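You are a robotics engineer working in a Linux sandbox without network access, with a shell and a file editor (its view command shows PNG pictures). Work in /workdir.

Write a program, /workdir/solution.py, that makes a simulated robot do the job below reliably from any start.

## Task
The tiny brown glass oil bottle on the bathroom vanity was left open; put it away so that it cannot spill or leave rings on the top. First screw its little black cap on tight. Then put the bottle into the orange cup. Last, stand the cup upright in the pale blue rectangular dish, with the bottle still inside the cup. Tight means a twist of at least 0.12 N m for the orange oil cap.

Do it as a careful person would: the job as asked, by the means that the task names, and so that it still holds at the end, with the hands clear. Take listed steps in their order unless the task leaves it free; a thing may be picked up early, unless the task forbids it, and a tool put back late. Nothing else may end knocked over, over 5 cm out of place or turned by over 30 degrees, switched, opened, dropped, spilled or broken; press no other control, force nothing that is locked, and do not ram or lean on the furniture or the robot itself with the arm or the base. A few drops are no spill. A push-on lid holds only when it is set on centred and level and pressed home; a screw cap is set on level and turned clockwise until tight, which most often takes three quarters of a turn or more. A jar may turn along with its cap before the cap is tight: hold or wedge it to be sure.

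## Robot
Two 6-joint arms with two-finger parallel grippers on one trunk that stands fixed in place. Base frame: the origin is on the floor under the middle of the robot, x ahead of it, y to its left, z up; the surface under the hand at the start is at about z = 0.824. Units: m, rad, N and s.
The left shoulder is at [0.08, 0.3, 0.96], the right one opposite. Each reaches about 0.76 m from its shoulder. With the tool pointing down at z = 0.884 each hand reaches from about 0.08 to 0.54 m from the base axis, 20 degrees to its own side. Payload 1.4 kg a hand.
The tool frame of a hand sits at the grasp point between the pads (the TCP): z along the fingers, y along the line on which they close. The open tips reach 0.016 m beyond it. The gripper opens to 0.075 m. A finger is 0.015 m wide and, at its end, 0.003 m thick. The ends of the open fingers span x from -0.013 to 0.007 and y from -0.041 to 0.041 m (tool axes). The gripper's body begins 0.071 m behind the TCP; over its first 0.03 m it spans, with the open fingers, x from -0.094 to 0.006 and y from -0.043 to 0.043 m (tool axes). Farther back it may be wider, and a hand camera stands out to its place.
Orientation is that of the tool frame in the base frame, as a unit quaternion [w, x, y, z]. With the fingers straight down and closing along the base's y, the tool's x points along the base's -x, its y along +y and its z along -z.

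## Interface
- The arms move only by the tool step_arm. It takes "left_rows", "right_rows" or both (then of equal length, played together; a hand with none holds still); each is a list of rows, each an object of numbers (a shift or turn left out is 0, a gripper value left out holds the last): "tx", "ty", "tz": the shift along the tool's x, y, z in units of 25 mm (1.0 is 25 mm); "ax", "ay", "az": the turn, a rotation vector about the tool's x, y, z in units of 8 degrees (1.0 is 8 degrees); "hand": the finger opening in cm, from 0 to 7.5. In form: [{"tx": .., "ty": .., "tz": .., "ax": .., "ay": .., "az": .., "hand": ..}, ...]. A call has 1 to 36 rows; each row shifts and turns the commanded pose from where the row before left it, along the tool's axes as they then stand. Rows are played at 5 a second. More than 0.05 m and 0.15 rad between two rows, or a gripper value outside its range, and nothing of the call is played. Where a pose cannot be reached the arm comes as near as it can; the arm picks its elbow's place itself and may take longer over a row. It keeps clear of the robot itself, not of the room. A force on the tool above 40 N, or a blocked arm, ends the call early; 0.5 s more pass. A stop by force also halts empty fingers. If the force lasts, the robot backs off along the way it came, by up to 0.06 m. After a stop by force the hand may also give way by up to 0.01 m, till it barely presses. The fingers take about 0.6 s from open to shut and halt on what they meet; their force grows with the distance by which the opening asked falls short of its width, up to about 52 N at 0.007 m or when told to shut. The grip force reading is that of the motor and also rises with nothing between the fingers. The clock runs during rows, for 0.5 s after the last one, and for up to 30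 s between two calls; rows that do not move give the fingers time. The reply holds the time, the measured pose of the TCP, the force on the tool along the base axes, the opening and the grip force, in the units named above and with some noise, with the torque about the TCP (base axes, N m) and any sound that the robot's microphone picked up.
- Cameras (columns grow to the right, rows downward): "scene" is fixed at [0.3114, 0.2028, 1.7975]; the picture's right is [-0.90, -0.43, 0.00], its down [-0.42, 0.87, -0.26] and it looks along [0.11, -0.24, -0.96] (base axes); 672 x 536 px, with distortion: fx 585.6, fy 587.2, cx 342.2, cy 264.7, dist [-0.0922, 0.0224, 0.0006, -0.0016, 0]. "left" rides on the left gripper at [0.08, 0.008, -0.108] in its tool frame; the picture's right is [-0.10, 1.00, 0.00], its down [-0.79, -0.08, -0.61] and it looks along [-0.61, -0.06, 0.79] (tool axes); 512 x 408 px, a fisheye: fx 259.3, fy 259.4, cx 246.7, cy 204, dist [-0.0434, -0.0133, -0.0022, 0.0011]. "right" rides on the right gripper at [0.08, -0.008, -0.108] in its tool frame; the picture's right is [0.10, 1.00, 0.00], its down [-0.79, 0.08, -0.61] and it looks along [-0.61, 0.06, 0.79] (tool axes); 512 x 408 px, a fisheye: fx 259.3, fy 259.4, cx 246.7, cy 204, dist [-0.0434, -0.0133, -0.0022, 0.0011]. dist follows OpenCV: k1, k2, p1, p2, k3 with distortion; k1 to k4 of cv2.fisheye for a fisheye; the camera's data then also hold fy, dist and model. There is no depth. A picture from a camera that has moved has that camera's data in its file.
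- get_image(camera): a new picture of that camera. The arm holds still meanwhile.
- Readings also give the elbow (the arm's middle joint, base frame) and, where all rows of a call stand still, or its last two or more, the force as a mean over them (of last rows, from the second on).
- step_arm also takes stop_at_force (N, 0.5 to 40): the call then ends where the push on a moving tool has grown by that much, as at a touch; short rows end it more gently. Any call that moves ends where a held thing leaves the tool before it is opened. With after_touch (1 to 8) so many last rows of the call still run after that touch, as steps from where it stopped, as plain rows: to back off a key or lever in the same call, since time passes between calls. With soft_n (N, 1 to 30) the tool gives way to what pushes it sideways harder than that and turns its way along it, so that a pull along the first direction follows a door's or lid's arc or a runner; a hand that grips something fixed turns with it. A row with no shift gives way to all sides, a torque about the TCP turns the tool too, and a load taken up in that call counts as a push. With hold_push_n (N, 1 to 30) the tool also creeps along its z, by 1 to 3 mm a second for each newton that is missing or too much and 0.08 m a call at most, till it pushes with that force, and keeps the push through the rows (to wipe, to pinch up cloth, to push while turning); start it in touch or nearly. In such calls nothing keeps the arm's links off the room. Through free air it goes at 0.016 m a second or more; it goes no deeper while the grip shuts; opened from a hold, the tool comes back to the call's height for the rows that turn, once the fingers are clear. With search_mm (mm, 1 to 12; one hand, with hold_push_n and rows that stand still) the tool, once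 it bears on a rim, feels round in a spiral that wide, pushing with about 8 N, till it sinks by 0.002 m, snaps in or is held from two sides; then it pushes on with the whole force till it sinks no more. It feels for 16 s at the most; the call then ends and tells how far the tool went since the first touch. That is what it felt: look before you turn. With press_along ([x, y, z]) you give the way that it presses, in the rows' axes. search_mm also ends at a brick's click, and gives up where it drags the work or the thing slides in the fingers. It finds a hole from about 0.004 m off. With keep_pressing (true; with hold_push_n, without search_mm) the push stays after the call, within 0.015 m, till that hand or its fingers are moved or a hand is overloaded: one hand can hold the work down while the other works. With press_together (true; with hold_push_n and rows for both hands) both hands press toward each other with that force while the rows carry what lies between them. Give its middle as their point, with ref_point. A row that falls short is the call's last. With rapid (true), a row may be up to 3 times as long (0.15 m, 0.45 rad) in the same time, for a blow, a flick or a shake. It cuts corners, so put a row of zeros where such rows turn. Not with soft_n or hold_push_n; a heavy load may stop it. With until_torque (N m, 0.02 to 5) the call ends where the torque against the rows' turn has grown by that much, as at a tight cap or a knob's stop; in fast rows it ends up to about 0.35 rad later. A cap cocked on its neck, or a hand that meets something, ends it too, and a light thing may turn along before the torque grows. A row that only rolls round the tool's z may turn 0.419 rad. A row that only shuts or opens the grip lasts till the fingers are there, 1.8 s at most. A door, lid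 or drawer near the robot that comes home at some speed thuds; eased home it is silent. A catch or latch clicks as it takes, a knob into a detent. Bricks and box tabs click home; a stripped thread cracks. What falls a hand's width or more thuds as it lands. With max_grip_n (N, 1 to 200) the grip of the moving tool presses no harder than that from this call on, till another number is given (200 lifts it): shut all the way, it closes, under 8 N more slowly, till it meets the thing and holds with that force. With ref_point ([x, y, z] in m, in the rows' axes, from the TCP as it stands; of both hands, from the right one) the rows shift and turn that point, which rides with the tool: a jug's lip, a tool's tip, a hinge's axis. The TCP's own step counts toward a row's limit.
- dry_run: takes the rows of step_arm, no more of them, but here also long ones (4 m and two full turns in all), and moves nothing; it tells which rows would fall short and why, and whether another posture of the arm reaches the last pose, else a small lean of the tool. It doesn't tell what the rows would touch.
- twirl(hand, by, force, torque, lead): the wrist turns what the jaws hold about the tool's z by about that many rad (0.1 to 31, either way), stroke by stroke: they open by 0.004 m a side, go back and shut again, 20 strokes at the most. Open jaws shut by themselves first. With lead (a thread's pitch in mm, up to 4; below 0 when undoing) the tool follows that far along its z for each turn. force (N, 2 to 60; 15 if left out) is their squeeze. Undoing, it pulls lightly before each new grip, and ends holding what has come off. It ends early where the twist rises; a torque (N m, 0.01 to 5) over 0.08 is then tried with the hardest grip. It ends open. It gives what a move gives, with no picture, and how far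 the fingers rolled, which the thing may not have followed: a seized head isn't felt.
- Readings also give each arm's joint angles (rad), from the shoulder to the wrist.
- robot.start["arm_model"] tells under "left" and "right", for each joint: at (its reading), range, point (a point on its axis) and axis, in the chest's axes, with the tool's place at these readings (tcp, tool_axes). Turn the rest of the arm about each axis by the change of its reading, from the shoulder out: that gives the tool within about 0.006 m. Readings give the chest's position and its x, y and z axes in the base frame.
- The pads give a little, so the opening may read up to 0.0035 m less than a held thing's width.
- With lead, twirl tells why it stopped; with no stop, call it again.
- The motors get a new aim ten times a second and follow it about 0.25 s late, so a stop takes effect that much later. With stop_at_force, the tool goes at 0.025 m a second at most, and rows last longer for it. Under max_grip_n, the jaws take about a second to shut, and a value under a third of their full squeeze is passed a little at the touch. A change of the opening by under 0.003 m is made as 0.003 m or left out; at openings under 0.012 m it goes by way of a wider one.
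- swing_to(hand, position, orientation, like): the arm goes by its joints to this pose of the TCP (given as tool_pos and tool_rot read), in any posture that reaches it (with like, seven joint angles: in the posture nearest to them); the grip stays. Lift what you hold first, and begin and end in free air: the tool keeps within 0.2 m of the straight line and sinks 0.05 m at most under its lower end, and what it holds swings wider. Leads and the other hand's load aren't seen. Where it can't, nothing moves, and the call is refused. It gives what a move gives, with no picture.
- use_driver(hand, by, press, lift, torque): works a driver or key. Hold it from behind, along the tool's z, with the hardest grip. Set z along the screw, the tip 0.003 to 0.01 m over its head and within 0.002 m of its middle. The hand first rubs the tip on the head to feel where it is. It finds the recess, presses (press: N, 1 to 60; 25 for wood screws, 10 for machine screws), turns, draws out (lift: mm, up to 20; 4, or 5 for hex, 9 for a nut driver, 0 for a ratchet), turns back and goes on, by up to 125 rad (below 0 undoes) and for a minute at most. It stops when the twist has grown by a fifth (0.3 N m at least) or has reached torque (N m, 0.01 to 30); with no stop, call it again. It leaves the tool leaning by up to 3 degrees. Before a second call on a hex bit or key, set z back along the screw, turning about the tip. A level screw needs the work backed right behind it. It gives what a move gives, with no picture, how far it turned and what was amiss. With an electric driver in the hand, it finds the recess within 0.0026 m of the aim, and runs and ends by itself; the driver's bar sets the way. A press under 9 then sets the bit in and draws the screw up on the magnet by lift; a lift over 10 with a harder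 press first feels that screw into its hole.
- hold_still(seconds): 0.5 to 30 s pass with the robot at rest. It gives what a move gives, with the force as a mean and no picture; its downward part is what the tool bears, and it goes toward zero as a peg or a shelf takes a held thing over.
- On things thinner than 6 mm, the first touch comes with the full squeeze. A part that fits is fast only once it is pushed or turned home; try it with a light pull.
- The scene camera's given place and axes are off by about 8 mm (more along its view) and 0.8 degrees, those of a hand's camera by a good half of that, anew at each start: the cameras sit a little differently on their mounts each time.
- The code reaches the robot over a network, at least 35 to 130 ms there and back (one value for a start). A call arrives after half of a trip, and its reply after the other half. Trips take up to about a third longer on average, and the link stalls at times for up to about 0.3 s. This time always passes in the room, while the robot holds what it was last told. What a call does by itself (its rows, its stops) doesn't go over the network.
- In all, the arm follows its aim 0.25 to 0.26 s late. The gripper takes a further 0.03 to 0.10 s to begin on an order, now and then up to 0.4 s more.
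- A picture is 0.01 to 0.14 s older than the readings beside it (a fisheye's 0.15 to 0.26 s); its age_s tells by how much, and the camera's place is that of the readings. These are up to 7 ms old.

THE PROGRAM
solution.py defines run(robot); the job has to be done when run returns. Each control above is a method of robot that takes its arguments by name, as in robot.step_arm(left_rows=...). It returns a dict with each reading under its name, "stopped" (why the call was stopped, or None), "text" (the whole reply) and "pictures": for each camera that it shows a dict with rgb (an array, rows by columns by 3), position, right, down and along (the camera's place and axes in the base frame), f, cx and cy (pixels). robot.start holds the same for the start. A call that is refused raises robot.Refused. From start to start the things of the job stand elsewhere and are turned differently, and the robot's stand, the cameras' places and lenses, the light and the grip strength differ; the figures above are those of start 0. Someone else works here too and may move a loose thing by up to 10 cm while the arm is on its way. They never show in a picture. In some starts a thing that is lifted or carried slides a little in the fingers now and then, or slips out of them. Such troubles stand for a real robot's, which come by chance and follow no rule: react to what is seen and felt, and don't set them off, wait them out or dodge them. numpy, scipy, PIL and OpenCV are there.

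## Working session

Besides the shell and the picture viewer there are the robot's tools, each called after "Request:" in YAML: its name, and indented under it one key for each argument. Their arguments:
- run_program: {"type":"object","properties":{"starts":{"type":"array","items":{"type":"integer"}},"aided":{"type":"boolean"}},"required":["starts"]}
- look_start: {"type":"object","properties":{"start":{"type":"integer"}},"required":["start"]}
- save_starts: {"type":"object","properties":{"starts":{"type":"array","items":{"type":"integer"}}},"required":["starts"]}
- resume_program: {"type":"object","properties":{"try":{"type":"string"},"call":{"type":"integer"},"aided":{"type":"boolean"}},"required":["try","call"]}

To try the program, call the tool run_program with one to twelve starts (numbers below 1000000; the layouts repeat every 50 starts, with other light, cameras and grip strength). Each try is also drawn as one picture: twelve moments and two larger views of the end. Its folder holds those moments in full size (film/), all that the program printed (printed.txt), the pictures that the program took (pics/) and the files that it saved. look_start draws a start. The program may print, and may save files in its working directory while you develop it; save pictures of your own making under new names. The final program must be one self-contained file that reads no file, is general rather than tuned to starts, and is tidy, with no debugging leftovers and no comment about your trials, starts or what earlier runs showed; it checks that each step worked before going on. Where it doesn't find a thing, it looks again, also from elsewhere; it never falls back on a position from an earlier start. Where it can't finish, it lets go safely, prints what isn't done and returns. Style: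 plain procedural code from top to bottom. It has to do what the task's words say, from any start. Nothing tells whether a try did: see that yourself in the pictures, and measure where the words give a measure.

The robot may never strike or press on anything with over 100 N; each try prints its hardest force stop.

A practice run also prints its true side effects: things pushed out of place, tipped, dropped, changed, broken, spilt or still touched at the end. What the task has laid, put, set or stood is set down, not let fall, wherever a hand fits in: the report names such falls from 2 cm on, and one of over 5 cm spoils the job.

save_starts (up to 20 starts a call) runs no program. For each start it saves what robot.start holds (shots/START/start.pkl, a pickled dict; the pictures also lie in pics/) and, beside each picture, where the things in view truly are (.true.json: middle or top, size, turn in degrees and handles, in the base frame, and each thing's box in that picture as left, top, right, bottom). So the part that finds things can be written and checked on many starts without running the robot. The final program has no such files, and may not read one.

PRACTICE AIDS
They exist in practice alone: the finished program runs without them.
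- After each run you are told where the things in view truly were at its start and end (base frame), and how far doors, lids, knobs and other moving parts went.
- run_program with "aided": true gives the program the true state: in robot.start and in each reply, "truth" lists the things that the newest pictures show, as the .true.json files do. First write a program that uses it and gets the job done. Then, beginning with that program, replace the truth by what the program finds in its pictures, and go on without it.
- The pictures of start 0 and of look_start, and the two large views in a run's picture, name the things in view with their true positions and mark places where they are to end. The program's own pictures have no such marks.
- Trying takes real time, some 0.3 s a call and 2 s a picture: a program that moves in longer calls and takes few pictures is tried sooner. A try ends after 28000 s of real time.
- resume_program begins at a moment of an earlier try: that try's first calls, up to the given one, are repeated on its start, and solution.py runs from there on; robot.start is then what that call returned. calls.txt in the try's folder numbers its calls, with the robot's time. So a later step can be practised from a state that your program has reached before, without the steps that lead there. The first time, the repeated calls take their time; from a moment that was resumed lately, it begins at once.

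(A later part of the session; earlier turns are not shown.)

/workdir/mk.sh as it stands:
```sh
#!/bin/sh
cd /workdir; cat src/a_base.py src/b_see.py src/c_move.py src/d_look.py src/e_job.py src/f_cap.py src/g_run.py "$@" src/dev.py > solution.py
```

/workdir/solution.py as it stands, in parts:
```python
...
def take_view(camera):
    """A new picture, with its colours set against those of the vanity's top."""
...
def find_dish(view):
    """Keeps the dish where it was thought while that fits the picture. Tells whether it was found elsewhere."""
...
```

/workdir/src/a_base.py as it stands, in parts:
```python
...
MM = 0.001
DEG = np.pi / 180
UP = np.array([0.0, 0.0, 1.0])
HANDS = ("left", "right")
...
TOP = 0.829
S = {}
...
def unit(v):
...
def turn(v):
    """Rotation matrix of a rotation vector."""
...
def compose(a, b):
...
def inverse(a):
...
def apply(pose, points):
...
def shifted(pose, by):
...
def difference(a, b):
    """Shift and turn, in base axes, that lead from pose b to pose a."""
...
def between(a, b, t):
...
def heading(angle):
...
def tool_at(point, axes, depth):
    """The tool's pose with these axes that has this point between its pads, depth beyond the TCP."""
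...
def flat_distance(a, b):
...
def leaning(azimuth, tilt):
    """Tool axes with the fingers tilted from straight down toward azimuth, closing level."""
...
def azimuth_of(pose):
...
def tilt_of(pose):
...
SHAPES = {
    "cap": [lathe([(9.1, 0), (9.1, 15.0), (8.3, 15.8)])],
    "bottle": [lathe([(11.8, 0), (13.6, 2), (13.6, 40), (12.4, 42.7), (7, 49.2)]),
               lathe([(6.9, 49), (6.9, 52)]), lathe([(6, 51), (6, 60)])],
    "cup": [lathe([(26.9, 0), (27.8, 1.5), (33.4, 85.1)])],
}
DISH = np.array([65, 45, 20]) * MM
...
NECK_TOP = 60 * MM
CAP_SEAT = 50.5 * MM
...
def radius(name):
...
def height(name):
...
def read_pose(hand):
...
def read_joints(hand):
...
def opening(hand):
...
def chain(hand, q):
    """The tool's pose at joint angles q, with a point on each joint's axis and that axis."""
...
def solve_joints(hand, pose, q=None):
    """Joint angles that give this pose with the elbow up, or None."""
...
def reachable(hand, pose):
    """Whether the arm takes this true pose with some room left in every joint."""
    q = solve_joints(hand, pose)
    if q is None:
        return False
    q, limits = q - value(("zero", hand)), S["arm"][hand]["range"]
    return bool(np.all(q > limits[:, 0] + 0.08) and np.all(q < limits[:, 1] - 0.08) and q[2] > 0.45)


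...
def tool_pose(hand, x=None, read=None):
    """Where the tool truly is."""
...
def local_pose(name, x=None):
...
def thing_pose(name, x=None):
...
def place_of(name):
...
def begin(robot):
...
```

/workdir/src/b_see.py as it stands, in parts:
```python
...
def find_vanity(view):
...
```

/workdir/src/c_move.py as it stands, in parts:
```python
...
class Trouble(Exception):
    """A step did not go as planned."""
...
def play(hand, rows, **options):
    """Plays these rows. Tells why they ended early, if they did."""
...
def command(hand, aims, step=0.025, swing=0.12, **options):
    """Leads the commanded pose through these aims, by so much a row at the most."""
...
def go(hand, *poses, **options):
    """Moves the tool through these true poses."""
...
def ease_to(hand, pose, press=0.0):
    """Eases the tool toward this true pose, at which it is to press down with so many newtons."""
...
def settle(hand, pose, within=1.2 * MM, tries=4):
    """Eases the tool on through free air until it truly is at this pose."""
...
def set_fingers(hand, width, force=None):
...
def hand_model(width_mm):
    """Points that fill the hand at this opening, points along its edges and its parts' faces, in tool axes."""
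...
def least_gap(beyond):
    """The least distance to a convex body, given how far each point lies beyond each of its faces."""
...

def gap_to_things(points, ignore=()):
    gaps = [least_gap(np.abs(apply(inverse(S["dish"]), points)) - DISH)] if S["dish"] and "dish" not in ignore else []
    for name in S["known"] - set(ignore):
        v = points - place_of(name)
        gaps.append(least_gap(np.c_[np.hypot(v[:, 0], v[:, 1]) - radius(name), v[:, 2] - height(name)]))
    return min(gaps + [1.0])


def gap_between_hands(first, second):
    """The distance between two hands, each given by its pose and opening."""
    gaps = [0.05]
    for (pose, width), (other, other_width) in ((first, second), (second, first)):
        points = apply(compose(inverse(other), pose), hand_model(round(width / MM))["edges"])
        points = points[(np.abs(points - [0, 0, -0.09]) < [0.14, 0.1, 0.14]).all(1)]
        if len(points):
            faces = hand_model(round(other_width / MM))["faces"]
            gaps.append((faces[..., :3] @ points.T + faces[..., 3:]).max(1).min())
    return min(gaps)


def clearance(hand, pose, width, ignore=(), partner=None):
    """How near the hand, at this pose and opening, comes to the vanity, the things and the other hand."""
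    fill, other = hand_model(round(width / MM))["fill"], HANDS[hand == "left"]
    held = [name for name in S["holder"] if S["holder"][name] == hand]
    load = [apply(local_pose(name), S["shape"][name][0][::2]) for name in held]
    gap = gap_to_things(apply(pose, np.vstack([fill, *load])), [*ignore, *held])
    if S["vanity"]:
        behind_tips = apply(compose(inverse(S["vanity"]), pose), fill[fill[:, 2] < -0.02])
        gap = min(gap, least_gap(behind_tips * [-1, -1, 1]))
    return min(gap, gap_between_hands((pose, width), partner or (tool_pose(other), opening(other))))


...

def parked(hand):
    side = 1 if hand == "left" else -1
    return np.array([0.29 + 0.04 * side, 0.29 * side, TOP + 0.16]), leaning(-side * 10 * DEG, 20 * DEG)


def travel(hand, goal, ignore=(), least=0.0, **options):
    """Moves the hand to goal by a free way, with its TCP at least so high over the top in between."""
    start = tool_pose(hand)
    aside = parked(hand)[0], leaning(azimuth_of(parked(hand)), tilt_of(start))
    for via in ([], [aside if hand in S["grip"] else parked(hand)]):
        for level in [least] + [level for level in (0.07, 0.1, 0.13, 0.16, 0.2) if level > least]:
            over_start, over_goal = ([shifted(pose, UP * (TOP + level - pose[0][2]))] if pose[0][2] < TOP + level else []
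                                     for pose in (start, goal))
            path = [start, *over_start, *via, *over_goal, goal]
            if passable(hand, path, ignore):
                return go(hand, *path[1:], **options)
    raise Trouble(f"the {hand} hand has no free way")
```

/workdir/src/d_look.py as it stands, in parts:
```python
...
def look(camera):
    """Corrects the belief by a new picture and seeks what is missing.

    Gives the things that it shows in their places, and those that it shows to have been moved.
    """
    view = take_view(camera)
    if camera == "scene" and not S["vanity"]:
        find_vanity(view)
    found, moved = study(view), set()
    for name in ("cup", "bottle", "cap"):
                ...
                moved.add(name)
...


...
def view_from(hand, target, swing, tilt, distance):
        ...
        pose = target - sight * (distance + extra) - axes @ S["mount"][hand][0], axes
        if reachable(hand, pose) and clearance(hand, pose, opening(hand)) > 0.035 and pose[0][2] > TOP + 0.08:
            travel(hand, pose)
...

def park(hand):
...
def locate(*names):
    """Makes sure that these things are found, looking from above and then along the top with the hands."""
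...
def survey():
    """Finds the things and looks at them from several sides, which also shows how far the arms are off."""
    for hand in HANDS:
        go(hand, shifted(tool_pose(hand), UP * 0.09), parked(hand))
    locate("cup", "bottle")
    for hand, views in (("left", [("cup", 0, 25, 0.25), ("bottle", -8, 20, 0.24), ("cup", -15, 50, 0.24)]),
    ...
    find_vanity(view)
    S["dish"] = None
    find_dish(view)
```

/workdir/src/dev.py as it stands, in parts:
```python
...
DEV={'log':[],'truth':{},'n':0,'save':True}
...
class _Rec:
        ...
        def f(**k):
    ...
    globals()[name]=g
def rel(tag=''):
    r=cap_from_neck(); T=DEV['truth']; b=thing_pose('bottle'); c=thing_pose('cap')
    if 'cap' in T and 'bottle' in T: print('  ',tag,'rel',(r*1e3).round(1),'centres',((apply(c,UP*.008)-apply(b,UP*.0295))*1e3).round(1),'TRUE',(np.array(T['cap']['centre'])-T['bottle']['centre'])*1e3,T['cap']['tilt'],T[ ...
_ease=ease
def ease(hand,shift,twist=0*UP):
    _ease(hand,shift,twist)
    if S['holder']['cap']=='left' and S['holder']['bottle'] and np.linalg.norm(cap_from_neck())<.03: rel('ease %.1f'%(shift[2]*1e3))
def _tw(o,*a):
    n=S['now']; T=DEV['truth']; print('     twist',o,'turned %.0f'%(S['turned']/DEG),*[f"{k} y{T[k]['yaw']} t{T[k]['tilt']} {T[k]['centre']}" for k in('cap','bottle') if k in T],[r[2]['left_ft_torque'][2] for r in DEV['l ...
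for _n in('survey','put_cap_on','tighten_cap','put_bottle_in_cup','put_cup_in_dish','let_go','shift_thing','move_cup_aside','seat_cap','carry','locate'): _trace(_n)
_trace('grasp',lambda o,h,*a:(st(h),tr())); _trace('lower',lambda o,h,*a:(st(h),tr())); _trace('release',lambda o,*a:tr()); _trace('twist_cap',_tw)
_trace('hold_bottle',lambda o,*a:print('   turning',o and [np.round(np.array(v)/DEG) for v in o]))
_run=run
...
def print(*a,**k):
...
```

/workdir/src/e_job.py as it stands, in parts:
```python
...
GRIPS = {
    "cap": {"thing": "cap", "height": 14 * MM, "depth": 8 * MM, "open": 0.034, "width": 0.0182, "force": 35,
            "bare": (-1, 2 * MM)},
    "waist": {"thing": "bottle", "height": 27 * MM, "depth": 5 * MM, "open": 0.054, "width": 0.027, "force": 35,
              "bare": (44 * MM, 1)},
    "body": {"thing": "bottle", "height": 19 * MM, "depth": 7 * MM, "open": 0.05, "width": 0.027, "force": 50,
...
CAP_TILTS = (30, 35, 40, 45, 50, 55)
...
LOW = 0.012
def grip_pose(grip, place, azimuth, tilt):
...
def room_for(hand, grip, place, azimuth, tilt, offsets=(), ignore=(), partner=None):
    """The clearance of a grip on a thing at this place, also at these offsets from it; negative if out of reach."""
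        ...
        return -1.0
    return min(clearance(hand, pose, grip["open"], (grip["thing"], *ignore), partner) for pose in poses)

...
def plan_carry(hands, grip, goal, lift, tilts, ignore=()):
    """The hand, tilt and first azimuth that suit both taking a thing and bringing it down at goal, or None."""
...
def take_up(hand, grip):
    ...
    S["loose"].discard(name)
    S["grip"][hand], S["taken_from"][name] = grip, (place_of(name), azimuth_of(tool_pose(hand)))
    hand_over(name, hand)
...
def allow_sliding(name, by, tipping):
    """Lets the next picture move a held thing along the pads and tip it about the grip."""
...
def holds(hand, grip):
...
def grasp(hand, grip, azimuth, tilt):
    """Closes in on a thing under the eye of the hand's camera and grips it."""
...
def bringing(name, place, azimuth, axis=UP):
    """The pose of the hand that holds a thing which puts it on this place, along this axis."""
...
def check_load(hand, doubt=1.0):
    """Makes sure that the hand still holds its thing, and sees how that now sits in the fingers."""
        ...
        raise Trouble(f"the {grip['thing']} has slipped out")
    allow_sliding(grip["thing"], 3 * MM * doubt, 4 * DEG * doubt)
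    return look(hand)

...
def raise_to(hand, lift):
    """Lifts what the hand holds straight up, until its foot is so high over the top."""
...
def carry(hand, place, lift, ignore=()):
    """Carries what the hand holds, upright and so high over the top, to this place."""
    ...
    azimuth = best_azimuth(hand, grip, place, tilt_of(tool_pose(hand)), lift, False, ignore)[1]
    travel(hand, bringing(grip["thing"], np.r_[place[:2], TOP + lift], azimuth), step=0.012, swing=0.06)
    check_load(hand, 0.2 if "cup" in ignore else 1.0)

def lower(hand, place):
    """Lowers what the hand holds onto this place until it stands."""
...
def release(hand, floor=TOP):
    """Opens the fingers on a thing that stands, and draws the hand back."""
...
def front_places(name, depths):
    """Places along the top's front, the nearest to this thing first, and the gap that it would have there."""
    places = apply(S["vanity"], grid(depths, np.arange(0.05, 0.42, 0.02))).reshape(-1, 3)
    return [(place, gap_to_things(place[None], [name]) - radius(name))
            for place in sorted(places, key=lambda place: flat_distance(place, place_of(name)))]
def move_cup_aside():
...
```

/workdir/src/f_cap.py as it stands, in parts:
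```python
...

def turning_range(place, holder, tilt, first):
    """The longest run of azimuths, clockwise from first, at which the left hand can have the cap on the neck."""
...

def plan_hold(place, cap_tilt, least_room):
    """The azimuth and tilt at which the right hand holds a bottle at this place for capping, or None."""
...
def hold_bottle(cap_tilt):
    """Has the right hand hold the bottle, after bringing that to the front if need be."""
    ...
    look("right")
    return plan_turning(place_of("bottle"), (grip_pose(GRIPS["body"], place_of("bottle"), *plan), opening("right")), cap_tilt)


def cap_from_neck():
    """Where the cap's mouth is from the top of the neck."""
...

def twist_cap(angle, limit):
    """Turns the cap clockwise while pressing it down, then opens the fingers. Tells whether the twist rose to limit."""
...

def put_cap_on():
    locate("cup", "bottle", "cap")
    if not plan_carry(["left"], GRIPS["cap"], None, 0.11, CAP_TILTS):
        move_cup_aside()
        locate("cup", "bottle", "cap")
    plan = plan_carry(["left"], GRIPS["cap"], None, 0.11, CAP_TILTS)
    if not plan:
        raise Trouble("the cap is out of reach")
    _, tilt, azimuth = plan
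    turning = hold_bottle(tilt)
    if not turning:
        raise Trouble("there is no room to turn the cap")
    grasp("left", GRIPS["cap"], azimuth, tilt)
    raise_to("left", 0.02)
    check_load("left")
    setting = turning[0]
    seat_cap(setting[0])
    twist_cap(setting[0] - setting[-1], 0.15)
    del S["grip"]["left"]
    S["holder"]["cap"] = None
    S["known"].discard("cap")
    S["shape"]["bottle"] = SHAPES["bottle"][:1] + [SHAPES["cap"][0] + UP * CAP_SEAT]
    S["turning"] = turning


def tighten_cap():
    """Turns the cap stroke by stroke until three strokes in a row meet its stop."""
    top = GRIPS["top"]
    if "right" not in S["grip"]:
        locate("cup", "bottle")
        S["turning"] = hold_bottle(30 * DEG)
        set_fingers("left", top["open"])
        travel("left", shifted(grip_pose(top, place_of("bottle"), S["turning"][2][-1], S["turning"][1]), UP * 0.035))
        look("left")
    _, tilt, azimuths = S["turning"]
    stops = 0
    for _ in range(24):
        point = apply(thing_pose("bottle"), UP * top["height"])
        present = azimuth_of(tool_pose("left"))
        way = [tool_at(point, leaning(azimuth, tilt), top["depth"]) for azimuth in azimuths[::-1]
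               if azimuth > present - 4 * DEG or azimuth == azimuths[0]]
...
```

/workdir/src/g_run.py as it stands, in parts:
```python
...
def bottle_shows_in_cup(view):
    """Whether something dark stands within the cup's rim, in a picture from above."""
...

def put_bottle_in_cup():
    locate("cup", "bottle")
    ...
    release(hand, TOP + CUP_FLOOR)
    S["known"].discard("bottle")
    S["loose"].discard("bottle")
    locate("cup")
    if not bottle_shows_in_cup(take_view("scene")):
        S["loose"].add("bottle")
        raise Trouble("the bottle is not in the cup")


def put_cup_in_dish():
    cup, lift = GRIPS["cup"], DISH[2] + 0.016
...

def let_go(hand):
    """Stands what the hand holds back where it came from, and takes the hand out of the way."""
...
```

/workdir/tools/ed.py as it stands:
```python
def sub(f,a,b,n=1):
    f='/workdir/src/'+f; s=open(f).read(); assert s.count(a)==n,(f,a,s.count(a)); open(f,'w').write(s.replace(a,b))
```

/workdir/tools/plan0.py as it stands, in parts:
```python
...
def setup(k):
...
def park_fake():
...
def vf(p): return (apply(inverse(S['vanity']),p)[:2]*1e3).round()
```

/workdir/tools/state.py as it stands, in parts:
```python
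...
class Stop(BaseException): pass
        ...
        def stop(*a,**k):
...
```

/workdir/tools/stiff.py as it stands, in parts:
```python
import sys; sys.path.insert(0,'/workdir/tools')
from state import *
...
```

```bash
cd /workdir && cat > /tmp/e.py <<'E'
import sys; sys.path.insert(0,'/workdir/tools')
from ed import sub
def cut(f,a,b,new):
    p='/workdir/src/'+f; s=open(p).read(); i=s.index(a); j=s.index(b,i) if b else len(s); open(p,'w').write(s[:i]+new+s[j:])
sub('a_base.py','''    """Whether the arm takes this true pose with some room left in every joint."""
    q = solve_joints(hand, pose)
    if q is None:
        return False
''','''    """Whether the arm takes this true pose with some room left in every joint, and its wrist clear of the chest."""
    q = solve_joints(hand, pose)
    if q is None:
        return False
    wrist = chain(hand, q)[1][3]
    if wrist[0] < 0.18 and wrist[2] < 1.02:
        return False
''')
cut('c_move.py','def gap_to_things','def gap_between_hands','''def gaps_to_things(points, ignore=()):
    """How near these points come to the cap, the bottle, the cup and the dish."""
    gaps = np.ones(4)
    for i, name in enumerate(SHAPES):
        if name in S["known"] and name not in ignore:
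            v = points - place_of(name)
            gaps[i] = least_gap(np.c_[np.hypot(v[:, 0], v[:, 1]) - radius(name), v[:, 2] - height(name)])
    if S["dish"] and "dish" not in ignore:
        gaps[3] = least_gap(np.abs(apply(inverse(S["dish"]), points)) - DISH)
    return gaps


''')
cut('c_move.py','def clearance','def parked','''def clearances(hand, pose, width, ignore=(), partner=None):
    """How near the hand, at this pose and opening, and its load come to the things, the vanity and the other hand."""
    fill, other = hand_model(round(width / MM))["fill"], HANDS[hand == "left"]
    held = [name for name in S["holder"] if S["holder"][name] == hand]
    load = [apply(local_pose(name), S["shape"][name][0][::2]) for name in held]
    behind_tips = apply(compose(inverse(S["vanity"]), pose), fill[fill[:, 2] < -0.02])
    return np.r_[gaps_to_things(apply(pose, np.vstack([fill, *load])), [*ignore, *held]),
                 least_gap(behind_tips * [-1, -1, 1]),
                 gap_between_hands((pose, width), partner or (tool_pose(other), opening(other)))]


MARGINS = np.array([16, 22, 22, 12, 12, 18]) * MM


def passable(hand, path, care):
    """Whether the hand can follow this path and keep its distance; near the ends it may stay as close as it is there."""
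    width = opening(hand)
    ends = [(pose, clearances(hand, pose, width) - 2 * MM) for pose in (path[0], path[-1])]
    if not all(reachable(hand, pose) for pose in path[1:-1]):
        return False
    for a, b in zip(path, path[1:]):
        d = difference(b, a)
        n = int(max(np.linalg.norm(d[:3]) / 0.015, np.linalg.norm(d[3:]) / 0.12)) + 1
        for i in range(1, n + 1):
            pose, needed, nearest = between(a, b, i / n), care * MARGINS, 1.0
            for end, gaps in ends:
                away = np.linalg.norm(difference(pose, end) * [1, 1, 0, 0.12, 0.12, 0.12])
                needed = np.minimum(needed, gaps + 0.2 * care * max(0, away - 0.05))
                nearest = min(nearest, away + abs(pose[0][2] - end[0][2]))
            if np.any(clearances(hand, pose, width) < needed) or i % 2 and nearest > 0.02 and not reachable(hand, pose):
                return False
    return True


''')
cut('c_move.py','def travel',None,'''def plain_paths(hand, start, goal, least):
    """Ways that go up, across and down, the low ones first."""
    aside = parked(hand)[0], leaning(azimuth_of(parked(hand)), tilt_of(start))
    paths = []
    for via in ([], [aside if hand in S["grip"] else parked(hand)]):
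        for level in [least] + [level for level in (0.07, 0.1, 0.13, 0.16, 0.2) if level > least]:
            over_start, over_goal = ([shifted(pose, UP * (TOP + level - pose[0][2]))] if pose[0][2] < TOP + level else []
                                     for pose in (start, goal))
            paths.append([start, *over_start, *via, *over_goal, goal])
    return paths


def detours(start, goal):
    """Ways through two poses picked by chance, ever farther off the straight line."""
    chance = np.random.default_rng(0)
    return [[start, *[shifted(between(start, goal, t), chance.uniform([-1, -1, 0], [0.5, 1, 1.2]) * reach)
                      for t in (chance.uniform(0, 0.3), chance.uniform(0.6, 1))], goal]
            for reach in np.linspace(0.04, 0.16, 120)]


def travel(hand, goal, least=0.0, **options):
    """Moves the hand to goal by a free way, if it can with its TCP at least so high over the top in between."""
    start = tool_pose(hand)
    plain, others = plain_paths(hand, start, goal, least), detours(start, goal)
    for paths, care in ((plain, 1.0), (plain, 0.7), (others, 0.8), (plain + others, 0.4)):
        for path in paths:
            if passable(hand, path, care):
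                return go(hand, *path[1:], **options)
    raise Trouble(f"the {hand} hand has no free way")


''')
sub('d_look.py','clearance(hand, pose, opening(hand)) > 0.035','clearances(hand, pose, opening(hand)).min() > 0.035')
sub('e_job.py','''min(clearance(hand, pose, grip["open"], (grip["thing"], *ignore), partner) for pose in poses)''','''min(clearances(hand, pose, grip["open"], (grip["thing"], *ignore), partner).min() for pose in poses)''')
sub('e_job.py','gap_to_things(place[None], [name]) - radius(name)','gaps_to_things(place[None], [name]).min() - radius(name)')
sub('e_job.py','''    travel(hand, bringing(grip["thing"], np.r_[place[:2], TOP + lift], azimuth), step=0.012, swing=0.06)
''','''    goal = bringing(grip["thing"], np.r_[place[:2], TOP + lift], azimuth)
    travel(hand, goal, goal[0][2] - TOP, step=0.012, swing=0.06)
''')
sub('e_job.py','''    allow_sliding(grip["thing"], 3 * MM * doubt, 4 * DEG * doubt)
''','''    if grip is not GRIPS["cap"]:
        allow_sliding(grip["thing"], 3 * MM * doubt, 4 * DEG * doubt)
''')
cut('f_cap.py','def turning_range','def plan_hold','''LEAN = 16 * DEG


def turning_range(place, holder, tilts, first):
    """The longest run of azimuths, clockwise from first, at which the left hand can have the cap on the neck."""
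    runs = [[]]
    for azimuth in azimuth_of(holder[0]) + np.arange(first, -136, -7.5) * DEG:
        if all(room_for("left", GRIPS["top"], place, azimuth, tilt, [UP * 0.035], ["cap"], holder) > 0.006 for tilt in tilts):
            runs[-1].append(azimuth)
        else:
            runs.append([])
    return max(runs, key=len)[:9]


def plan_turning(place, holder, cap_tilt):
    """The azimuths and lean for setting the cap on, and the tilt and azimuths of the strokes that tighten it, or None."""
    for lean in (LEAN, -LEAN) if cap_tilt < 42 * DEG else (-LEAN,):
        setting = turning_range(place, holder, [cap_tilt, cap_tilt + lean], -90)
        if len(setting) > 1:
            for tilt in np.array([20, 25, 30, 40]) * DEG:
                stroke = turning_range(place, holder, [tilt], -45)
                if len(stroke) > 4:
                    return {"setting": setting[:4], "lean": lean, "tilt": tilt, "stroke": stroke}
    return None


''')
cut('f_cap.py','def cap_from_neck','def twist_cap','''def cap_from_neck(azimuth):
    """Where the cap's mouth is from the top of the neck: ahead along azimuth, aside and up."""
    return (place_of("cap") - apply(thing_pose("bottle"), UP * NECK_TOP)) @ turn(UP * azimuth)


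def over_neck(azimuth, offset, lean=0.0):
    """The left hand's pose that has the cap's mouth at this offset from the top of the neck, leaning so far back."""
    bottle = thing_pose("bottle")
    axis = unit(bottle[1][:, 2] - heading(azimuth) * np.tan(lean))
    return bringing("cap", apply(bottle, UP * NECK_TOP) + turn(UP * azimuth) @ offset, azimuth, axis)


def feel_rim(azimuth, way):
    """Brings the cap over the neck and touches the neck's rim with its edge. Gives the height of that touch."""
    behind = np.array([-5.5 * way, 0, 0])
    travel("left", over_neck(azimuth, behind + UP * 0.035), 0.11, step=0.018)
    check_load("left")
    settle("left", over_neck(azimuth, behind + UP * 0.022), 2 * MM, 2)
    check_load("left")
    settle("left", over_neck(azimuth, behind + UP * 0.01), 1.5 * MM, 2)
    ease_to("left", over_neck(azimuth, behind), 2.5)
    if cap_from_neck(azimuth)[2] < -5 * MM:
        raise Trouble("the cap does not meet the neck")
    return cap_from_neck(azimuth)[2]


def seat_cap(azimuth, lean):
    """Draws the leaning cap over the neck until its low edge catches and it drops on, then sets it level."""
    way = np.sign(lean) * MM
    rim = feel_rim(azimuth, way)
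    for aside in np.array([0, 2, -2, 0, 3.5, -3.5, 1, -1]) * MM:
        ease_to("left", over_neck(azimuth, np.r_[cap_from_neck(azimuth)[:2], rim + 0.011]))
        if cap_from_neck(azimuth)[2] > rim - 3.5 * MM:
            settle("left", over_neck(azimuth, [-4.5 * way, aside, rim + 0.006], lean), 1.2 * MM, 3)
            for forward in (-3, 3, 8, 13, 18):
                ease_to("left", over_neck(azimuth, [forward * way, aside, rim - 2 * MM], lean), 2.0)
                ahead, _, up = cap_from_neck(azimuth)
                if up < rim - 3.5 * MM or ahead / way > 8:
                    break
        ease_to("left", over_neck(azimuth, [cap_from_neck(azimuth)[0] / 2, aside, rim - 3 * MM]), 2.5)
        if not holds("left", GRIPS["cap"]):
            raise Trouble("the cap has slipped out")
        up = cap_from_neck(azimuth)[2]
        if rim - 8.5 * MM < up < rim - 3.8 * MM:
            return
        rim = max(rim, up)
    raise Trouble("the cap does not go over the neck")


''')
cut('f_cap.py','def put_cap_on',None,'''def put_cap_on():
    locate("cup", "bottle", "cap")
    if not plan_carry(["left"], GRIPS["cap"], None, 0.11, CAP_TILTS):
        move_cup_aside()
        locate("cup", "bottle", "cap")
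    plan = plan_carry(["left"], GRIPS["cap"], None, 0.11, CAP_TILTS)
    if not plan:
        raise Trouble("the cap is out of reach")
    _, tilt, azimuth = plan
    hold_bottle(tilt)
    grasp("left", GRIPS["cap"], azimuth, tilt)
    raise_to("left", 0.02)
    check_load("left")
    setting = S["turning"]["setting"]
    seat_cap(setting[0], S["turning"]["lean"])
    S["turned"] = 0.0
    twist_cap(setting[0] - setting[-1], 0.15)
    del S["grip"]["left"]
    S["holder"]["cap"] = None
    S["known"].discard("cap")
    S["shape"]["bottle"] = SHAPES["bottle"][:1] + [SHAPES["cap"][0] + UP * CAP_SEAT]
    S["done"].add("cap on")


def grip_cap():
    """Takes the open left hand round to the start of a stroke and shuts it on the cap."""
    top, tilt, azimuths = GRIPS["top"], S["turning"]["tilt"], S["turning"]["stroke"]
    point, present = apply(thing_pose("bottle"), UP * top["height"]), azimuth_of(tool_pose("left"))
    way = [tool_at(point, leaning(azimuth, tilt), top["depth"]) for azimuth in azimuths[::-1]
           if azimuth > present - 4 * DEG or azimuth == azimuths[0]]
    go("left", *way, swing=0.14)
    settle("left", way[-1])
    set_fingers("left", 0, top["force"])
    if opening("left") < 0.0135:
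        set_fingers("left", top["open"])
        S["done"].discard("cap on")
        S["shape"]["bottle"] = SHAPES["bottle"]
        S["loose"].add("cap")
        raise Trouble("the cap is not on the neck")
    if not (holds("left", top) and holds("right", GRIPS["body"])):
        raise Trouble("the fingers did not close on the cap")


def tighten_cap():
    """Turns the cap stroke by stroke until three strokes in a row meet its stop."""
    top = GRIPS["top"]
    if "right" not in S["grip"]:
        locate("cup", "bottle")
        hold_bottle(30 * DEG)
        set_fingers("left", top["open"])
        pose = grip_pose(top, place_of("bottle"), S["turning"]["stroke"][-1], S["turning"]["tilt"])
        travel("left", shifted(pose, UP * 0.035))
        look("left")
        go("left", grip_pose(top, place_of("bottle"), azimuth_of(pose), tilt_of(pose)), step=0.005)
    stops = 0
    for _ in range(24):
        grip_cap()
        stops = stops + 1 if twist_cap(np.ptp(S["turning"]["stroke"]), 0.25 if stops else 0.15) else 0
        if stops == 3:
            break
    if stops < 3 or S["turned"] < 120 * DEG:
        raise Trouble("the cap does not run down its thread to the stop")
    S["done"].add("cap tight")
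    go("left", shifted(tool_pose("left"), UP * 0.04), step=0.008)
    park("left")
    release("right")


''')
sub('f_cap.py','''    return plan_turning(place_of("bottle"), (grip_pose(GRIPS["body"], place_of("bottle"), *plan), opening("right")), cap_tilt)
''','''    holder = grip_pose(GRIPS["body"], place_of("bottle"), *plan), opening("right")
    S["turning"] = plan_turning(place_of("bottle"), holder, cap_tilt)
    if not S["turning"]:
        raise Trouble("there is no room to turn the cap")
''')
sub('g_run.py','''    S["known"].discard("bottle")
    S["loose"].discard("bottle")
    locate("cup")
    if not bottle_shows_in_cup(take_view("scene")):
        S["loose"].add("bottle")
        raise Trouble("the bottle is not in the cup")
''','''    S["known"].discard("bottle")
    S["loose"].discard("bottle")
    S["done"].add("bottle in cup")
''')
sub('g_run.py','''def put_bottle_in_cup():''','''def check_cup():
    """Finds the cup and makes sure that the bottle is in it."""
    locate("cup")
    if not any(bottle_shows_in_cup(take_view("scene")) for _ in range(2)):
        S["done"].discard("bottle in cup")
        S["loose"].add("bottle")
        raise Trouble("the bottle is not in the cup")


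def put_bottle_in_cup():''')
sub('g_run.py','''    locate("cup")
    if not S["dish"]:
        raise Trouble("the dish is not to be seen")
''','''    check_cup()
    if not S["dish"]:
        raise Trouble("the dish is not to be seen")
    if cup_is_in_dish():
        S["done"].add("cup in dish")
        return
''')
sub('g_run.py','''    locate("cup")
    if np.any(np.abs(apply(inverse(S["dish"]), place_of("cup")))[:2] > DISH[:2] - 0.028):
        raise Trouble("the cup is not in the dish")
    if not bottle_shows_in_cup(take_view("scene")):
        raise Trouble("the bottle is not in the cup")
''','''    check_cup()
    if not cup_is_in_dish():
        raise Trouble("the cup is not in the dish")
    S["done"].add("cup in dish")
''')
sub('g_run.py','''def put_cup_in_dish():''','''def cup_is_in_dish():
    return np.all(np.abs(apply(inverse(S["dish"]), place_of("cup")))[:2] < DISH[:2] - 0.028)


def put_cup_in_dish():''')
sub('d_look.py','''    S["dish"] = None
    find_dish(view)
''','''    S["dish"] = None
    find_dish(view)
    S["done"].add("things found")
''')
cut('g_run.py','def let_go',None,'''def put_back(hand):
    """Stands what the hand holds where it came from, or on a free place near there."""
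    grip = S["grip"][hand]
    name, home = grip["thing"], S["taken_from"][grip["thing"]]
    if grip is not GRIPS["body"] and np.linalg.norm(place_of(name) - home) > 0.008:
        places = [home] + sorted((place for place, _ in front_places(name, [0.045])), key=lambda place: flat_distance(place, home))
        home = next((place for place in places if gaps_to_things(place[None], [name]).min() > radius(name) + 0.02), home)
        carry(hand, home, max(LOW, place_of(name)[2] - TOP + 0.01))
        lower(hand, home)
    release(hand)


def let_go(hand):
    """Sets down what the hand holds, and takes the hand out of the way."""
    grip = S["grip"].get(hand)
    if grip:
        play(hand, [{}] * 4)
        if holds(hand, grip):
            put_back(hand)
        else:
            del S["grip"][hand]
            S["holder"][grip["thing"]] = None
            S["known"].discard(grip["thing"])
            S["loose"].add(grip["thing"])
    if tool_pose(hand)[0][2] < TOP + 0.11:
        set_fingers(hand, max(opening(hand), grip["open"] if grip else 0.03))
        command(hand, [shifted(read_pose(hand), UP * 0.05)], step=0.008)
    park(hand)


def clear_hands():
    for hand in HANDS * 2:
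        try:
            let_go(hand)
        except (Trouble, S["robot"].Refused) as trouble:
            print("trouble while letting go:", trouble)


STEPS = {"things found": survey, "cap on": put_cap_on, "cap tight": tighten_cap,
         "bottle in cup": put_bottle_in_cup, "cup in dish": put_cup_in_dish}


def run(robot):
    begin(robot)
    for _ in range(10):
        try:
            for result, step in STEPS.items():
                if result not in S["done"]:
                    step()
            print("done: the capped bottle stands in the cup, and the cup in the dish")
            return
        except (Trouble, robot.Refused) as trouble:
            print("trouble:", trouble)
            clear_hands()
    print("not done:", ", ".join(result for result in STEPS if result not in S["done"]))
''')
sub('e_job.py','''S["grip"][hand], S["taken_from"][name] = grip, (place_of(name), azimuth_of(tool_pose(hand)))''','''S["grip"][hand], S["taken_from"][name] = grip, place_of(name)''')
# dev
sub('dev.py','''def rel(tag=''):
    r=cap_from_neck(); T=DEV['truth']; b=thing_pose('bottle'); c=thing_pose('cap')
    if 'cap' in T and 'bottle' in T: print('  ',tag,'rel',(r*1e3).round(1),'centres',((apply(c,UP*.008)-apply(b,UP*.0295))*1e3).round(1),'TRUE',(np.array(T['cap']['centre'])-T['bottle']['centre'])*1e3,T['cap']['tilt'],T['bottle']['tilt'],S['now']['left_wrist_force'])''','''def rel(tag=''):
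    az=azimuth_of(tool_pose('left')); F=turn(UP*az); r=cap_from_neck(az); T=DEV['truth']; b=thing_pose('bottle'); c=thing_pose('cap')
    if 'cap' in T and 'bottle' in T: print('  ',tag,'rel',(r*1e3).round(1),'ctr',((apply(c,UP*.008)-apply(b,UP*.0295))@F*1e3).round(1),'TRUE',((np.array(T['cap']['centre'])-T['bottle']['centre'])@F*1e3).round(),T['cap']['tilt'],T['bottle']['tilt'])
    else: print('  ',tag,'rel',(r*1e3).round(1))''')
sub('dev.py','cap_from_neck())<.03','cap_from_neck(0))<.03')
sub('dev.py',"o and [np.round(np.array(v)/DEG) for v in o]))","{k:np.round(np.array(v)/DEG).tolist() for k,v in S['turning'].items()}))\nSTEPS={k:globals()[f.__name__] for k,f in STEPS.items()}")
sub('dev.py',"'move_cup_aside','seat_cap'","'move_cup_aside','put_back','seat_cap'")
E
python3 /tmp/e.py && ./mk.sh && python3 -c "exec(open('/workdir/solution.py').read())" && grep -n "clearance(\|gap_to_things" src/*.py; cat > /tmp/t.py <<'E'
exec(open('/workdir/tools/plan0.py').read())
for k in range(int(sys.argv[1]),int(sys.argv[2])):
    r=setup(k); park_fake(); t=time.time()
    if 'cap' not in S['known']: print(k,'no cap'); continue
    cp=plan_carry(['left'],GRIPS['cap'],None,.11,CAP_TILTS)
    ct=cp[1] if cp else 45*DEG
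    b=place_of('bottle'); hp=plan_hold(b,ct,.009); out=''
    if not hp:
        places = [place for depth in (0.035, 0.026, 0.02) for place, gap in front_places("bottle", [depth]) if gap > 0.02]
        b = next((place for place in places if plan_hold(place, ct, 0.012)), None)
        out='drag to %s '%(None if b is None else vf(b))
        hp=b is not None and plan_hold(b,ct,.009)
    if hp:
        pt=plan_turning(b,(grip_pose(GRIPS['body'],b,*hp),.027),ct); out+=f"hold {np.array(hp)/DEG} set {np.array(pt['setting'])[[0,-1]]/DEG} lean {pt['lean']/DEG:.0f} t {pt['tilt']/DEG:.0f} {np.array(pt['stroke'])[[0,-1]]/DEG}"
    print(k,'b',vf(place_of('bottle')),'cup',vf(place_of('cup')),'| pick',cp and (np.array(cp[1:])/DEG).round(),out,f'{time.time()-t:.0f}s',flush=True)
E
(timeout 560 python3 /tmp/t.py 0 15 > /tmp/t0.txt &  timeout 560 python3 /tmp/t.py 15 30 > /tmp/t1.txt; wait); cat /tmp/t0.txt /tmp/t1.txt
```

```text
0 b [ 86. 126.] cup [ 30. 292.] | pick [ 30. -13.] drag to [ 35. 130.] hold [-9.8 88. ] set [ -99.8 -107.2] lean 16 t 20 [ -54.8 -114.8] 2s
1 b [36. 95.] cup [ 43. 328.] | pick [ 40. -53.] drag to [ 35. 150.] hold [-4.8 88. ] set [ -94.8 -109.8] lean 16 t 20 [ -49.8 -109.8] 4s
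2 b [ 50. 220.] cup [ 55. 367.] | pick None hold [ 0.5 88. ] set [ -89.5 -104.5] lean -16 t 20 [-44.5 -97. ] 1s
3 b [ 48. 186.] cup [ 35. 299.] | pick [ 45. -22.] drag to [ 35. 190.] hold [ 9.8 88. ] set [-80.2 -95.2] lean -16 t 20 [-35.2 -65.2] 1s
4 b [ 56. 216.] cup [ 33. 330.] | pick [ 55. -28.] drag to [ 26. 210.] hold [15. 88.] set [-75. -90.] lean -16 t 25 [-45. -75.] 3s
5 b [98. 96.] cup [ 28. 344.] | pick [ 55. -59.] drag to [35. 90.] hold [-9.5 88. ] set [ -99.5 -122. ] lean -16 t 20 [ -54.5 -114.5] 2s
6 b [104. 164.] cup [ 56. 356.] | pick [ 55. -59.] drag to [ 35. 170.] hold [ 9. 88.] set [ -81.  -103.5] lean -16 t 20 [-36. -96.] 1s
7 b [101.  85.] cup [ 35. 251.] | pick [40. -9.] drag to [35. 90.] hold [-10.  88.] set [-100.  -107.5] lean 16 t 20 [ -55. -115.] 3s
8 b [ 31. 145.] cup [ 45. 360.] | pick None hold [ 5.2 88. ] set [ -84.8 -107.2] lean -16 t 20 [-39.8 -99.8] 1s
9 b [ 38. 243.] cup [ 60. 315.] | pick [ 40. -29.] hold [10.8 88. ] set [-79.2 -86.8] lean -16 t 20 [-34.2 -94.2] 0s
10 b [ 69. 131.] cup [ 32. 347.] | pick [ 55. -59.] hold [-9.5 88. ] set [ -99.5 -107. ] lean -16 t 20 [-54.5 -92. ] 1s
11 b [ 17. 219.] cup [ 30. 361.] | pick [ 55. -59.] hold [19. 88.] set [-71.  -93.5] lean -16 t 20 [-26. -86.] 1s
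12 b [  8. 122.] cup [ 31. 262.] | pick [40. -9.] hold [-5. 88.] set [ -95.  -117.5] lean 16 t 20 [ -50. -110.] 1s
13 b [ 18. 187.] cup [ 46. 260.] | pick [40. -9.] hold [14.7 88. ] set [-75.2 -90.3] lean 16 t 20 [-30.2 -90.3] 1s
14 b [ 76. 126.] cup [ 29. 244.] | pick [ 45. -12.] drag to [ 35. 130.] hold [-5.7 88. ] set [ -95.8 -103.2] lean -16 t 20 [-50.8 -88.2] 2s
15 b [ 44. 101.] cup [ 34. 231.] | pick [40. -9.] hold [-4.5 88. ] set [ -94.5 -102. ] lean 16 t 20 [ -49.5 -109.5] 1s
16 b [ 19. 170.] cup [ 30. 276.] | pick [40. -9.] hold [11. 88.] set [ -79.  -101.5] lean 16 t 20 [-34. -94.] 1s
17 b [ 40. 173.] cup [ 29. 309.] | pick [ 40. -19.] hold [ 5. 88.] set [ -85. -100.] lean 16 t 20 [ -40. -100.] 0s
18 b [ 68. 207.] cup [ 42. 287.] | pick [40. -9.] drag to [ 35. 190.] hold [10. 88.] set [-80.  -87.5] lean 16 t 20 [-35. -95.] 1s
19 b [ 22. 121.] cup [ 40. 354.] | pick [ 55. -59.] hold [-6. 88.] set [ -96.  -118.5] lean -16 t 20 [ -51. -111.] 1s
20 b [ 85. 193.] cup [ 43. 282.] | pick [40. -9.] drag to [ 35. 190.] hold [ 9.7 88. ] set [ -80.2 -102.8] lean -16 t 20 [-35.2 -95.2] 1s
21 b [ 42. 177.] cup [ 23. 315.] | pick [ 40. -16.] drag to [ 26. 210.] hold [-4.3 88. ] set [ -94.2 -109.3] lean 16 t 20 [-49.2 -79.2] 11s
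22 b [106. 108.] cup [ 40. 323.] | pick [ 40. -29.] drag to [ 35. 110.] hold [-9.8 88. ] set [ -99.8 -122.2] lean 16 t 20 [ -54.8 -114.8] 3s
23 b [ 78. 151.] cup [ 54. 367.] | pick None hold [-15.8  88. ] set [-105.8 -113.2] lean -16 t 20 [ -60.8 -105.8] 1s
24 b [ 62. 105.] cup [ 48. 342.] | pick [ 55. -59.] hold [-9.8 88. ] set [ -99.8 -122.2] lean -16 t 20 [ -54.8 -114.8] 1s
25 b [ 40. 138.] cup [ 32. 287.] | pick [ 40. -19.] hold [ 5.7 88. ] set [ -84.2 -106.8] lean 16 t 20 [-39.2 -99.3] 1s
26 b [ 36. 197.] cup [ 24. 273.] | pick [55. -8.] drag to [ 35. 150.] hold [ 9.8 88. ] set [ -80.2 -102.8] lean -16 t 25 [-50.2 -80.2] 3s
27 b [  9. 173.] cup [ 27. 331.] | pick [ 50. -59.] hold [15.2 88. ] set [-74.8 -97.2] lean -16 t 20 [-29.8 -89.8] 1s
28 b [ 28. 111.] cup [ 27. 362.] | pick None hold [-5.2 88. ] set [ -95.2 -117.8] lean -16 t 20 [ -50.2 -110.2] 1s
29 b [ 32. 210.] cup [ 53. 307.] | pick [ 40. -16.] hold [ 1.3 88. ] set [-88.8 -96.2] lean 16 t 20 [-43.7 -88.8] 1s
```

```bash
cd /workdir && cat > /tmp/e.py <<'E'
import sys; sys.path.insert(0,'/workdir/tools')
from ed import sub
sub('d_look.py','''    if camera == "scene" and not S["vanity"]:
        find_vanity(view)
''','')
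sub('d_look.py','''    for hand in HANDS:
        go(hand, shifted(tool_pose(hand), UP * 0.09), parked(hand))
    locate''','''    find_vanity(take_view("scene"))
    for hand in HANDS:
        go(hand, shifted(tool_pose(hand), UP * max(0, TOP + 0.15 - tool_pose(hand)[0][2])), parked(hand))
    find_vanity(take_view("scene"))
    locate''')
E
python3 /tmp/e.py && ./mk.sh && sed -n 1,60p tools/mock.py
```

```text
sed: can't read tools/mock.py: No such file or directory
```

```bash
cd /workdir && cat > tools/mock.py <<'E'
"""python tools/mock.py A B : runs the whole job on layouts A..B with perfect motion and sight; tests planning and code paths."""
exec(open('/workdir/tools/plan0.py').read())
import traceback
M={}
class Mock(Fake):
    class Refused(Exception): pass
    def step_arm(s,**k):
        hand='left' if 'left_rows' in k else 'right'; r=dict(S['now'],stopped=None,text=''); p=M['cmd'][hand]; M['calls']+=1; M['t']+=.5+.2*len(k[hand+'_rows'])
        for w in k[hand+'_rows']:
            t=np.array([w.get(a,0) for a in('tx','ty','tz')])*.025; a=np.array([w.get(a,0) for a in('ax','ay','az')])*8*DEG
            assert np.linalg.norm(t)<=.05 and np.linalg.norm(a)<=.15
            p=p[0]+p[1]@t,p[1]@turn(a)
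            if 'hand' in w:
                wd=w['hand']/100
                if wd==0: wd=M['want']
                r[hand+'_width']=wd
        M['cmd'][hand]=p
        if 'until_torque' in k and S['turned']>350*DEG: r['stopped']='torque'; p=M['cmd'][hand]=read_pose(hand)
        g=S['grip'].get(hand)
        if g:
            foot=compose(tool_pose(hand,None,p),local_pose(g['thing']))[0]; floor=TOP+(.006 if g in(GRIPS['top'],GRIPS['cup']) else 0)
            if g is GRIPS['cap'] and flat_distance(foot,place_of('bottle'))<.03:
                M['n']=M.get('n',0)+(foot[2]<TOP+.06); floor=TOP+(.06 if M['n']<4 else .0545)
            p=shifted(p,UP*max(0,floor-foot[2]))
        q=solve_joints(hand,p,read_joints(hand))
        if q is None: q=solve_joints(hand,p)
        if q is None: print('   UNREACHABLE',hand); r['text']='out of reach'; M['cmd'][hand]=read_pose(hand); return r
        x,y,z,w=Rotation.from_matrix(p[1]).as_quat(); r[hand+'_tool_pos']=list(p[0]); r[hand+'_tool_rot']=[w,x,y,z]; r[hand+'_joint angles']=list(np.insert(q,2,0))
        return r
def look(camera): M['pics']+=1; return set(S['known']),set()
def bottle_shows_in_cup(v): return True
_grasp=grasp
def grasp(hand,grip,az,tilt):
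    M['want']=grip['width']; M['log'].append(f"{hand[0]}:{[n for n in GRIPS if GRIPS[n] is grip][0]}/{tilt/DEG:.0f}"); _grasp(hand,grip,az,tilt); M['want']=.0182
_passable=passable
def passable(hand,path,care):
    o=_passable(hand,path,care)
    if o and hand in S['grip']: M['log'].append(f"[{max(p[0][2] for p in path)*1e3-path[-1][0][2]*1e3:.0f}{'v' if any(flat_distance(p[0],parked(hand)[0])<.001 for p in path) else ''}]")
    if o and care<1: M['log'].append(f"({hand[0]} care {care})")
    return o
def survey():
    for h in HANDS: go(h,parked(h))
    S['done'].add('things found')
STEPS['things found']=survey
_begin=begin
for k in range(int(sys.argv[1]),int(sys.argv[2])):
    begin=_begin; r=setup(k); r.__class__=Mock; begin=lambda r:None; t=time.time()
    for h in HANDS: S['x'][S['slot']['sag',h]]=0
    M.clear(); M.update(cmd={h:read_pose(h) for h in HANDS},calls=0,t=0,pics=0,log=[])
    try: run(r)
    except Exception: traceback.print_exc()
    print(k,M['calls'],'calls',M['pics'],'pics %.0fs'%M['t'],' '.join(M['log']),f'{time.time()-t:.0f}s',flush=True)
E
(timeout 570 python3 tools/mock.py 0 15 > /tmp/t0.txt 2>&1 &  timeout 570 python3 tools/mock.py 15 30 > /tmp/t1.txt 2>&1; wait); cat /tmp/t0.txt /tmp/t1.txt | grep -v "^done" | cut -c1-250 | head -70
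```

```text
0 116 calls 43 pics 261s r:waist/40 [0] r:body/88 l:cap/30 [14] l:top/25 [0] [0] r:cup/45 [0] [0] 4s
1 116 calls 43 pics 263s r:waist/40 [0] r:body/88 l:cap/40 [15] l:top/25 [0] [0] r:cup/45 [0] [0] 6s
2 119 calls 42 pics 262s l:cup/45 [0] r:body/88 l:cap/40 [15] (l care 0.8) l:top/30 [0] l:cup/45 [0] [0] 4s
3 144 calls 41 pics 296s r:waist/40 [0] r:body/88 l:cap/45 [15] (l care 0.8) l:top/35 [0] r:cup/50 [0] [0] 4s
4 146 calls 43 pics 299s r:waist/40 [0] r:body/88 l:cap/55 [16] (l care 0.8) l:top/40 [0] [0] l:cup/45 [0] [0] 7s
5 116 calls 43 pics 268s r:waist/40 [0] r:body/88 l:cap/55 [16] l:top/30 [0] [0] l:cup/50 [0] [0] 5s
6 115 calls 43 pics 264s r:waist/40 [0] r:body/88 l:cap/55 [16] l:top/35 [0] [0] l:cup/45 [0] [0] 4s
7 116 calls 43 pics 263s l:waist/40 [0] r:body/88 l:cap/40 [15] l:top/25 [0] [0] r:cup/45 [0] [0] 5s
8 116 calls 44 pics 262s l:cup/45 [0] r:body/88 l:cap/40 [15] l:top/30 [0] [0] l:cup/45 [0] [0] 3s
9 102 calls 34 pics 238s r:body/88 l:cap/40 [15] (l care 0.7) l:top/30 [0] l:cup/45 [0] [0] 2s
10 124 calls 36 pics 269s r:body/88 l:cap/55 [16] (l care 0.8) l:top/30 [0] [0] l:cup/45 [0] [0] 3s
11 103 calls 36 pics 240s r:body/88 l:cap/55 [16] l:top/30 [0] [0] l:cup/50 [0] [0] 3s
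12 104 calls 36 pics 239s r:body/88 l:cap/40 [15] l:top/25 [0] [0] r:cup/45 [0] [0] 3s
13 102 calls 34 pics 240s r:body/88 l:cap/40 [15] r:top/40 [0] r:cup/45 [0] [0] 2s
14 136 calls 43 pics 287s r:waist/40 [0] r:body/88 l:cap/45 [15] (l care 0.7) l:top/30 [0] [0] r:cup/45 [0] [0] 4s
15 104 calls 36 pics 238s r:body/88 l:cap/40 [15] l:top/25 [0] [0] r:cup/45 [0] [0] 3s
16 102 calls 34 pics 238s r:body/88 l:cap/40 [15] l:top/25 [0] r:cup/45 [0] [0] 3s
17 104 calls 36 pics 241s r:body/88 l:cap/40 [15] l:top/30 [0] [0] r:cup/45 [0] [0] 2s
18 114 calls 41 pics 261s r:waist/40 [0] r:body/88 l:cap/40 [15] l:top/25 [0] r:cup/45 [0] [0] 4s
19 104 calls 36 pics 244s r:body/88 l:cap/55 [16] l:top/30 [0] [0] l:cup/45 [0] [0] 4s
20 114 calls 41 pics 261s r:waist/40 [0] r:body/88 l:cap/40 [15] l:top/25 [0] r:cup/45 [0] [0] 3s
21 144 calls 41 pics 295s r:waist/40 [0] r:body/88 l:cap/40 [15] (l care 0.8) l:top/30 [0] r:cup/45 [0] [0] 14s
22 116 calls 43 pics 266s l:waist/40 [0] r:body/88 l:cap/40 [15] l:top/30 [0] [0] l:cup/45 [0] [0] 5s
23 128 calls 51 pics 284s l:cup/45 [0] r:waist/40 [0] r:body/88 l:cap/40 [15] l:top/30 [0] [0] l:cup/45 [0] [0] 4s
24 104 calls 36 pics 245s r:body/88 l:cap/55 [16] l:top/30 [0] [0] l:cup/45 [0] [0] 3s
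25 104 calls 36 pics 241s r:body/88 l:cap/40 [15] l:top/25 [0] [0] l:cup/45 [0] [0] 2s
26 145 calls 43 pics 294s r:waist/40 [0] r:body/88 l:cap/55 [16] (l care 0.7) l:top/35 [0] [0] l:cup/45 [0] [0] 5s
27 103 calls 36 pics 240s r:body/88 l:cap/50 [16] l:top/30 [0] [0] l:cup/50 [0] [0] 3s
28 116 calls 44 pics 262s l:cup/45 [0] r:body/88 l:cap/40 [15] l:top/30 [0] [0] l:cup/45 [0] [0] 4s
29 112 calls 34 pics 245s r:body/88 l:cap/40 [15] (l care 0.7) l:top/35 [0] r:cup/45 [0] [0] 3s
```

```bash
cd /workdir && ./mk.sh
```

```text
(no output)
```

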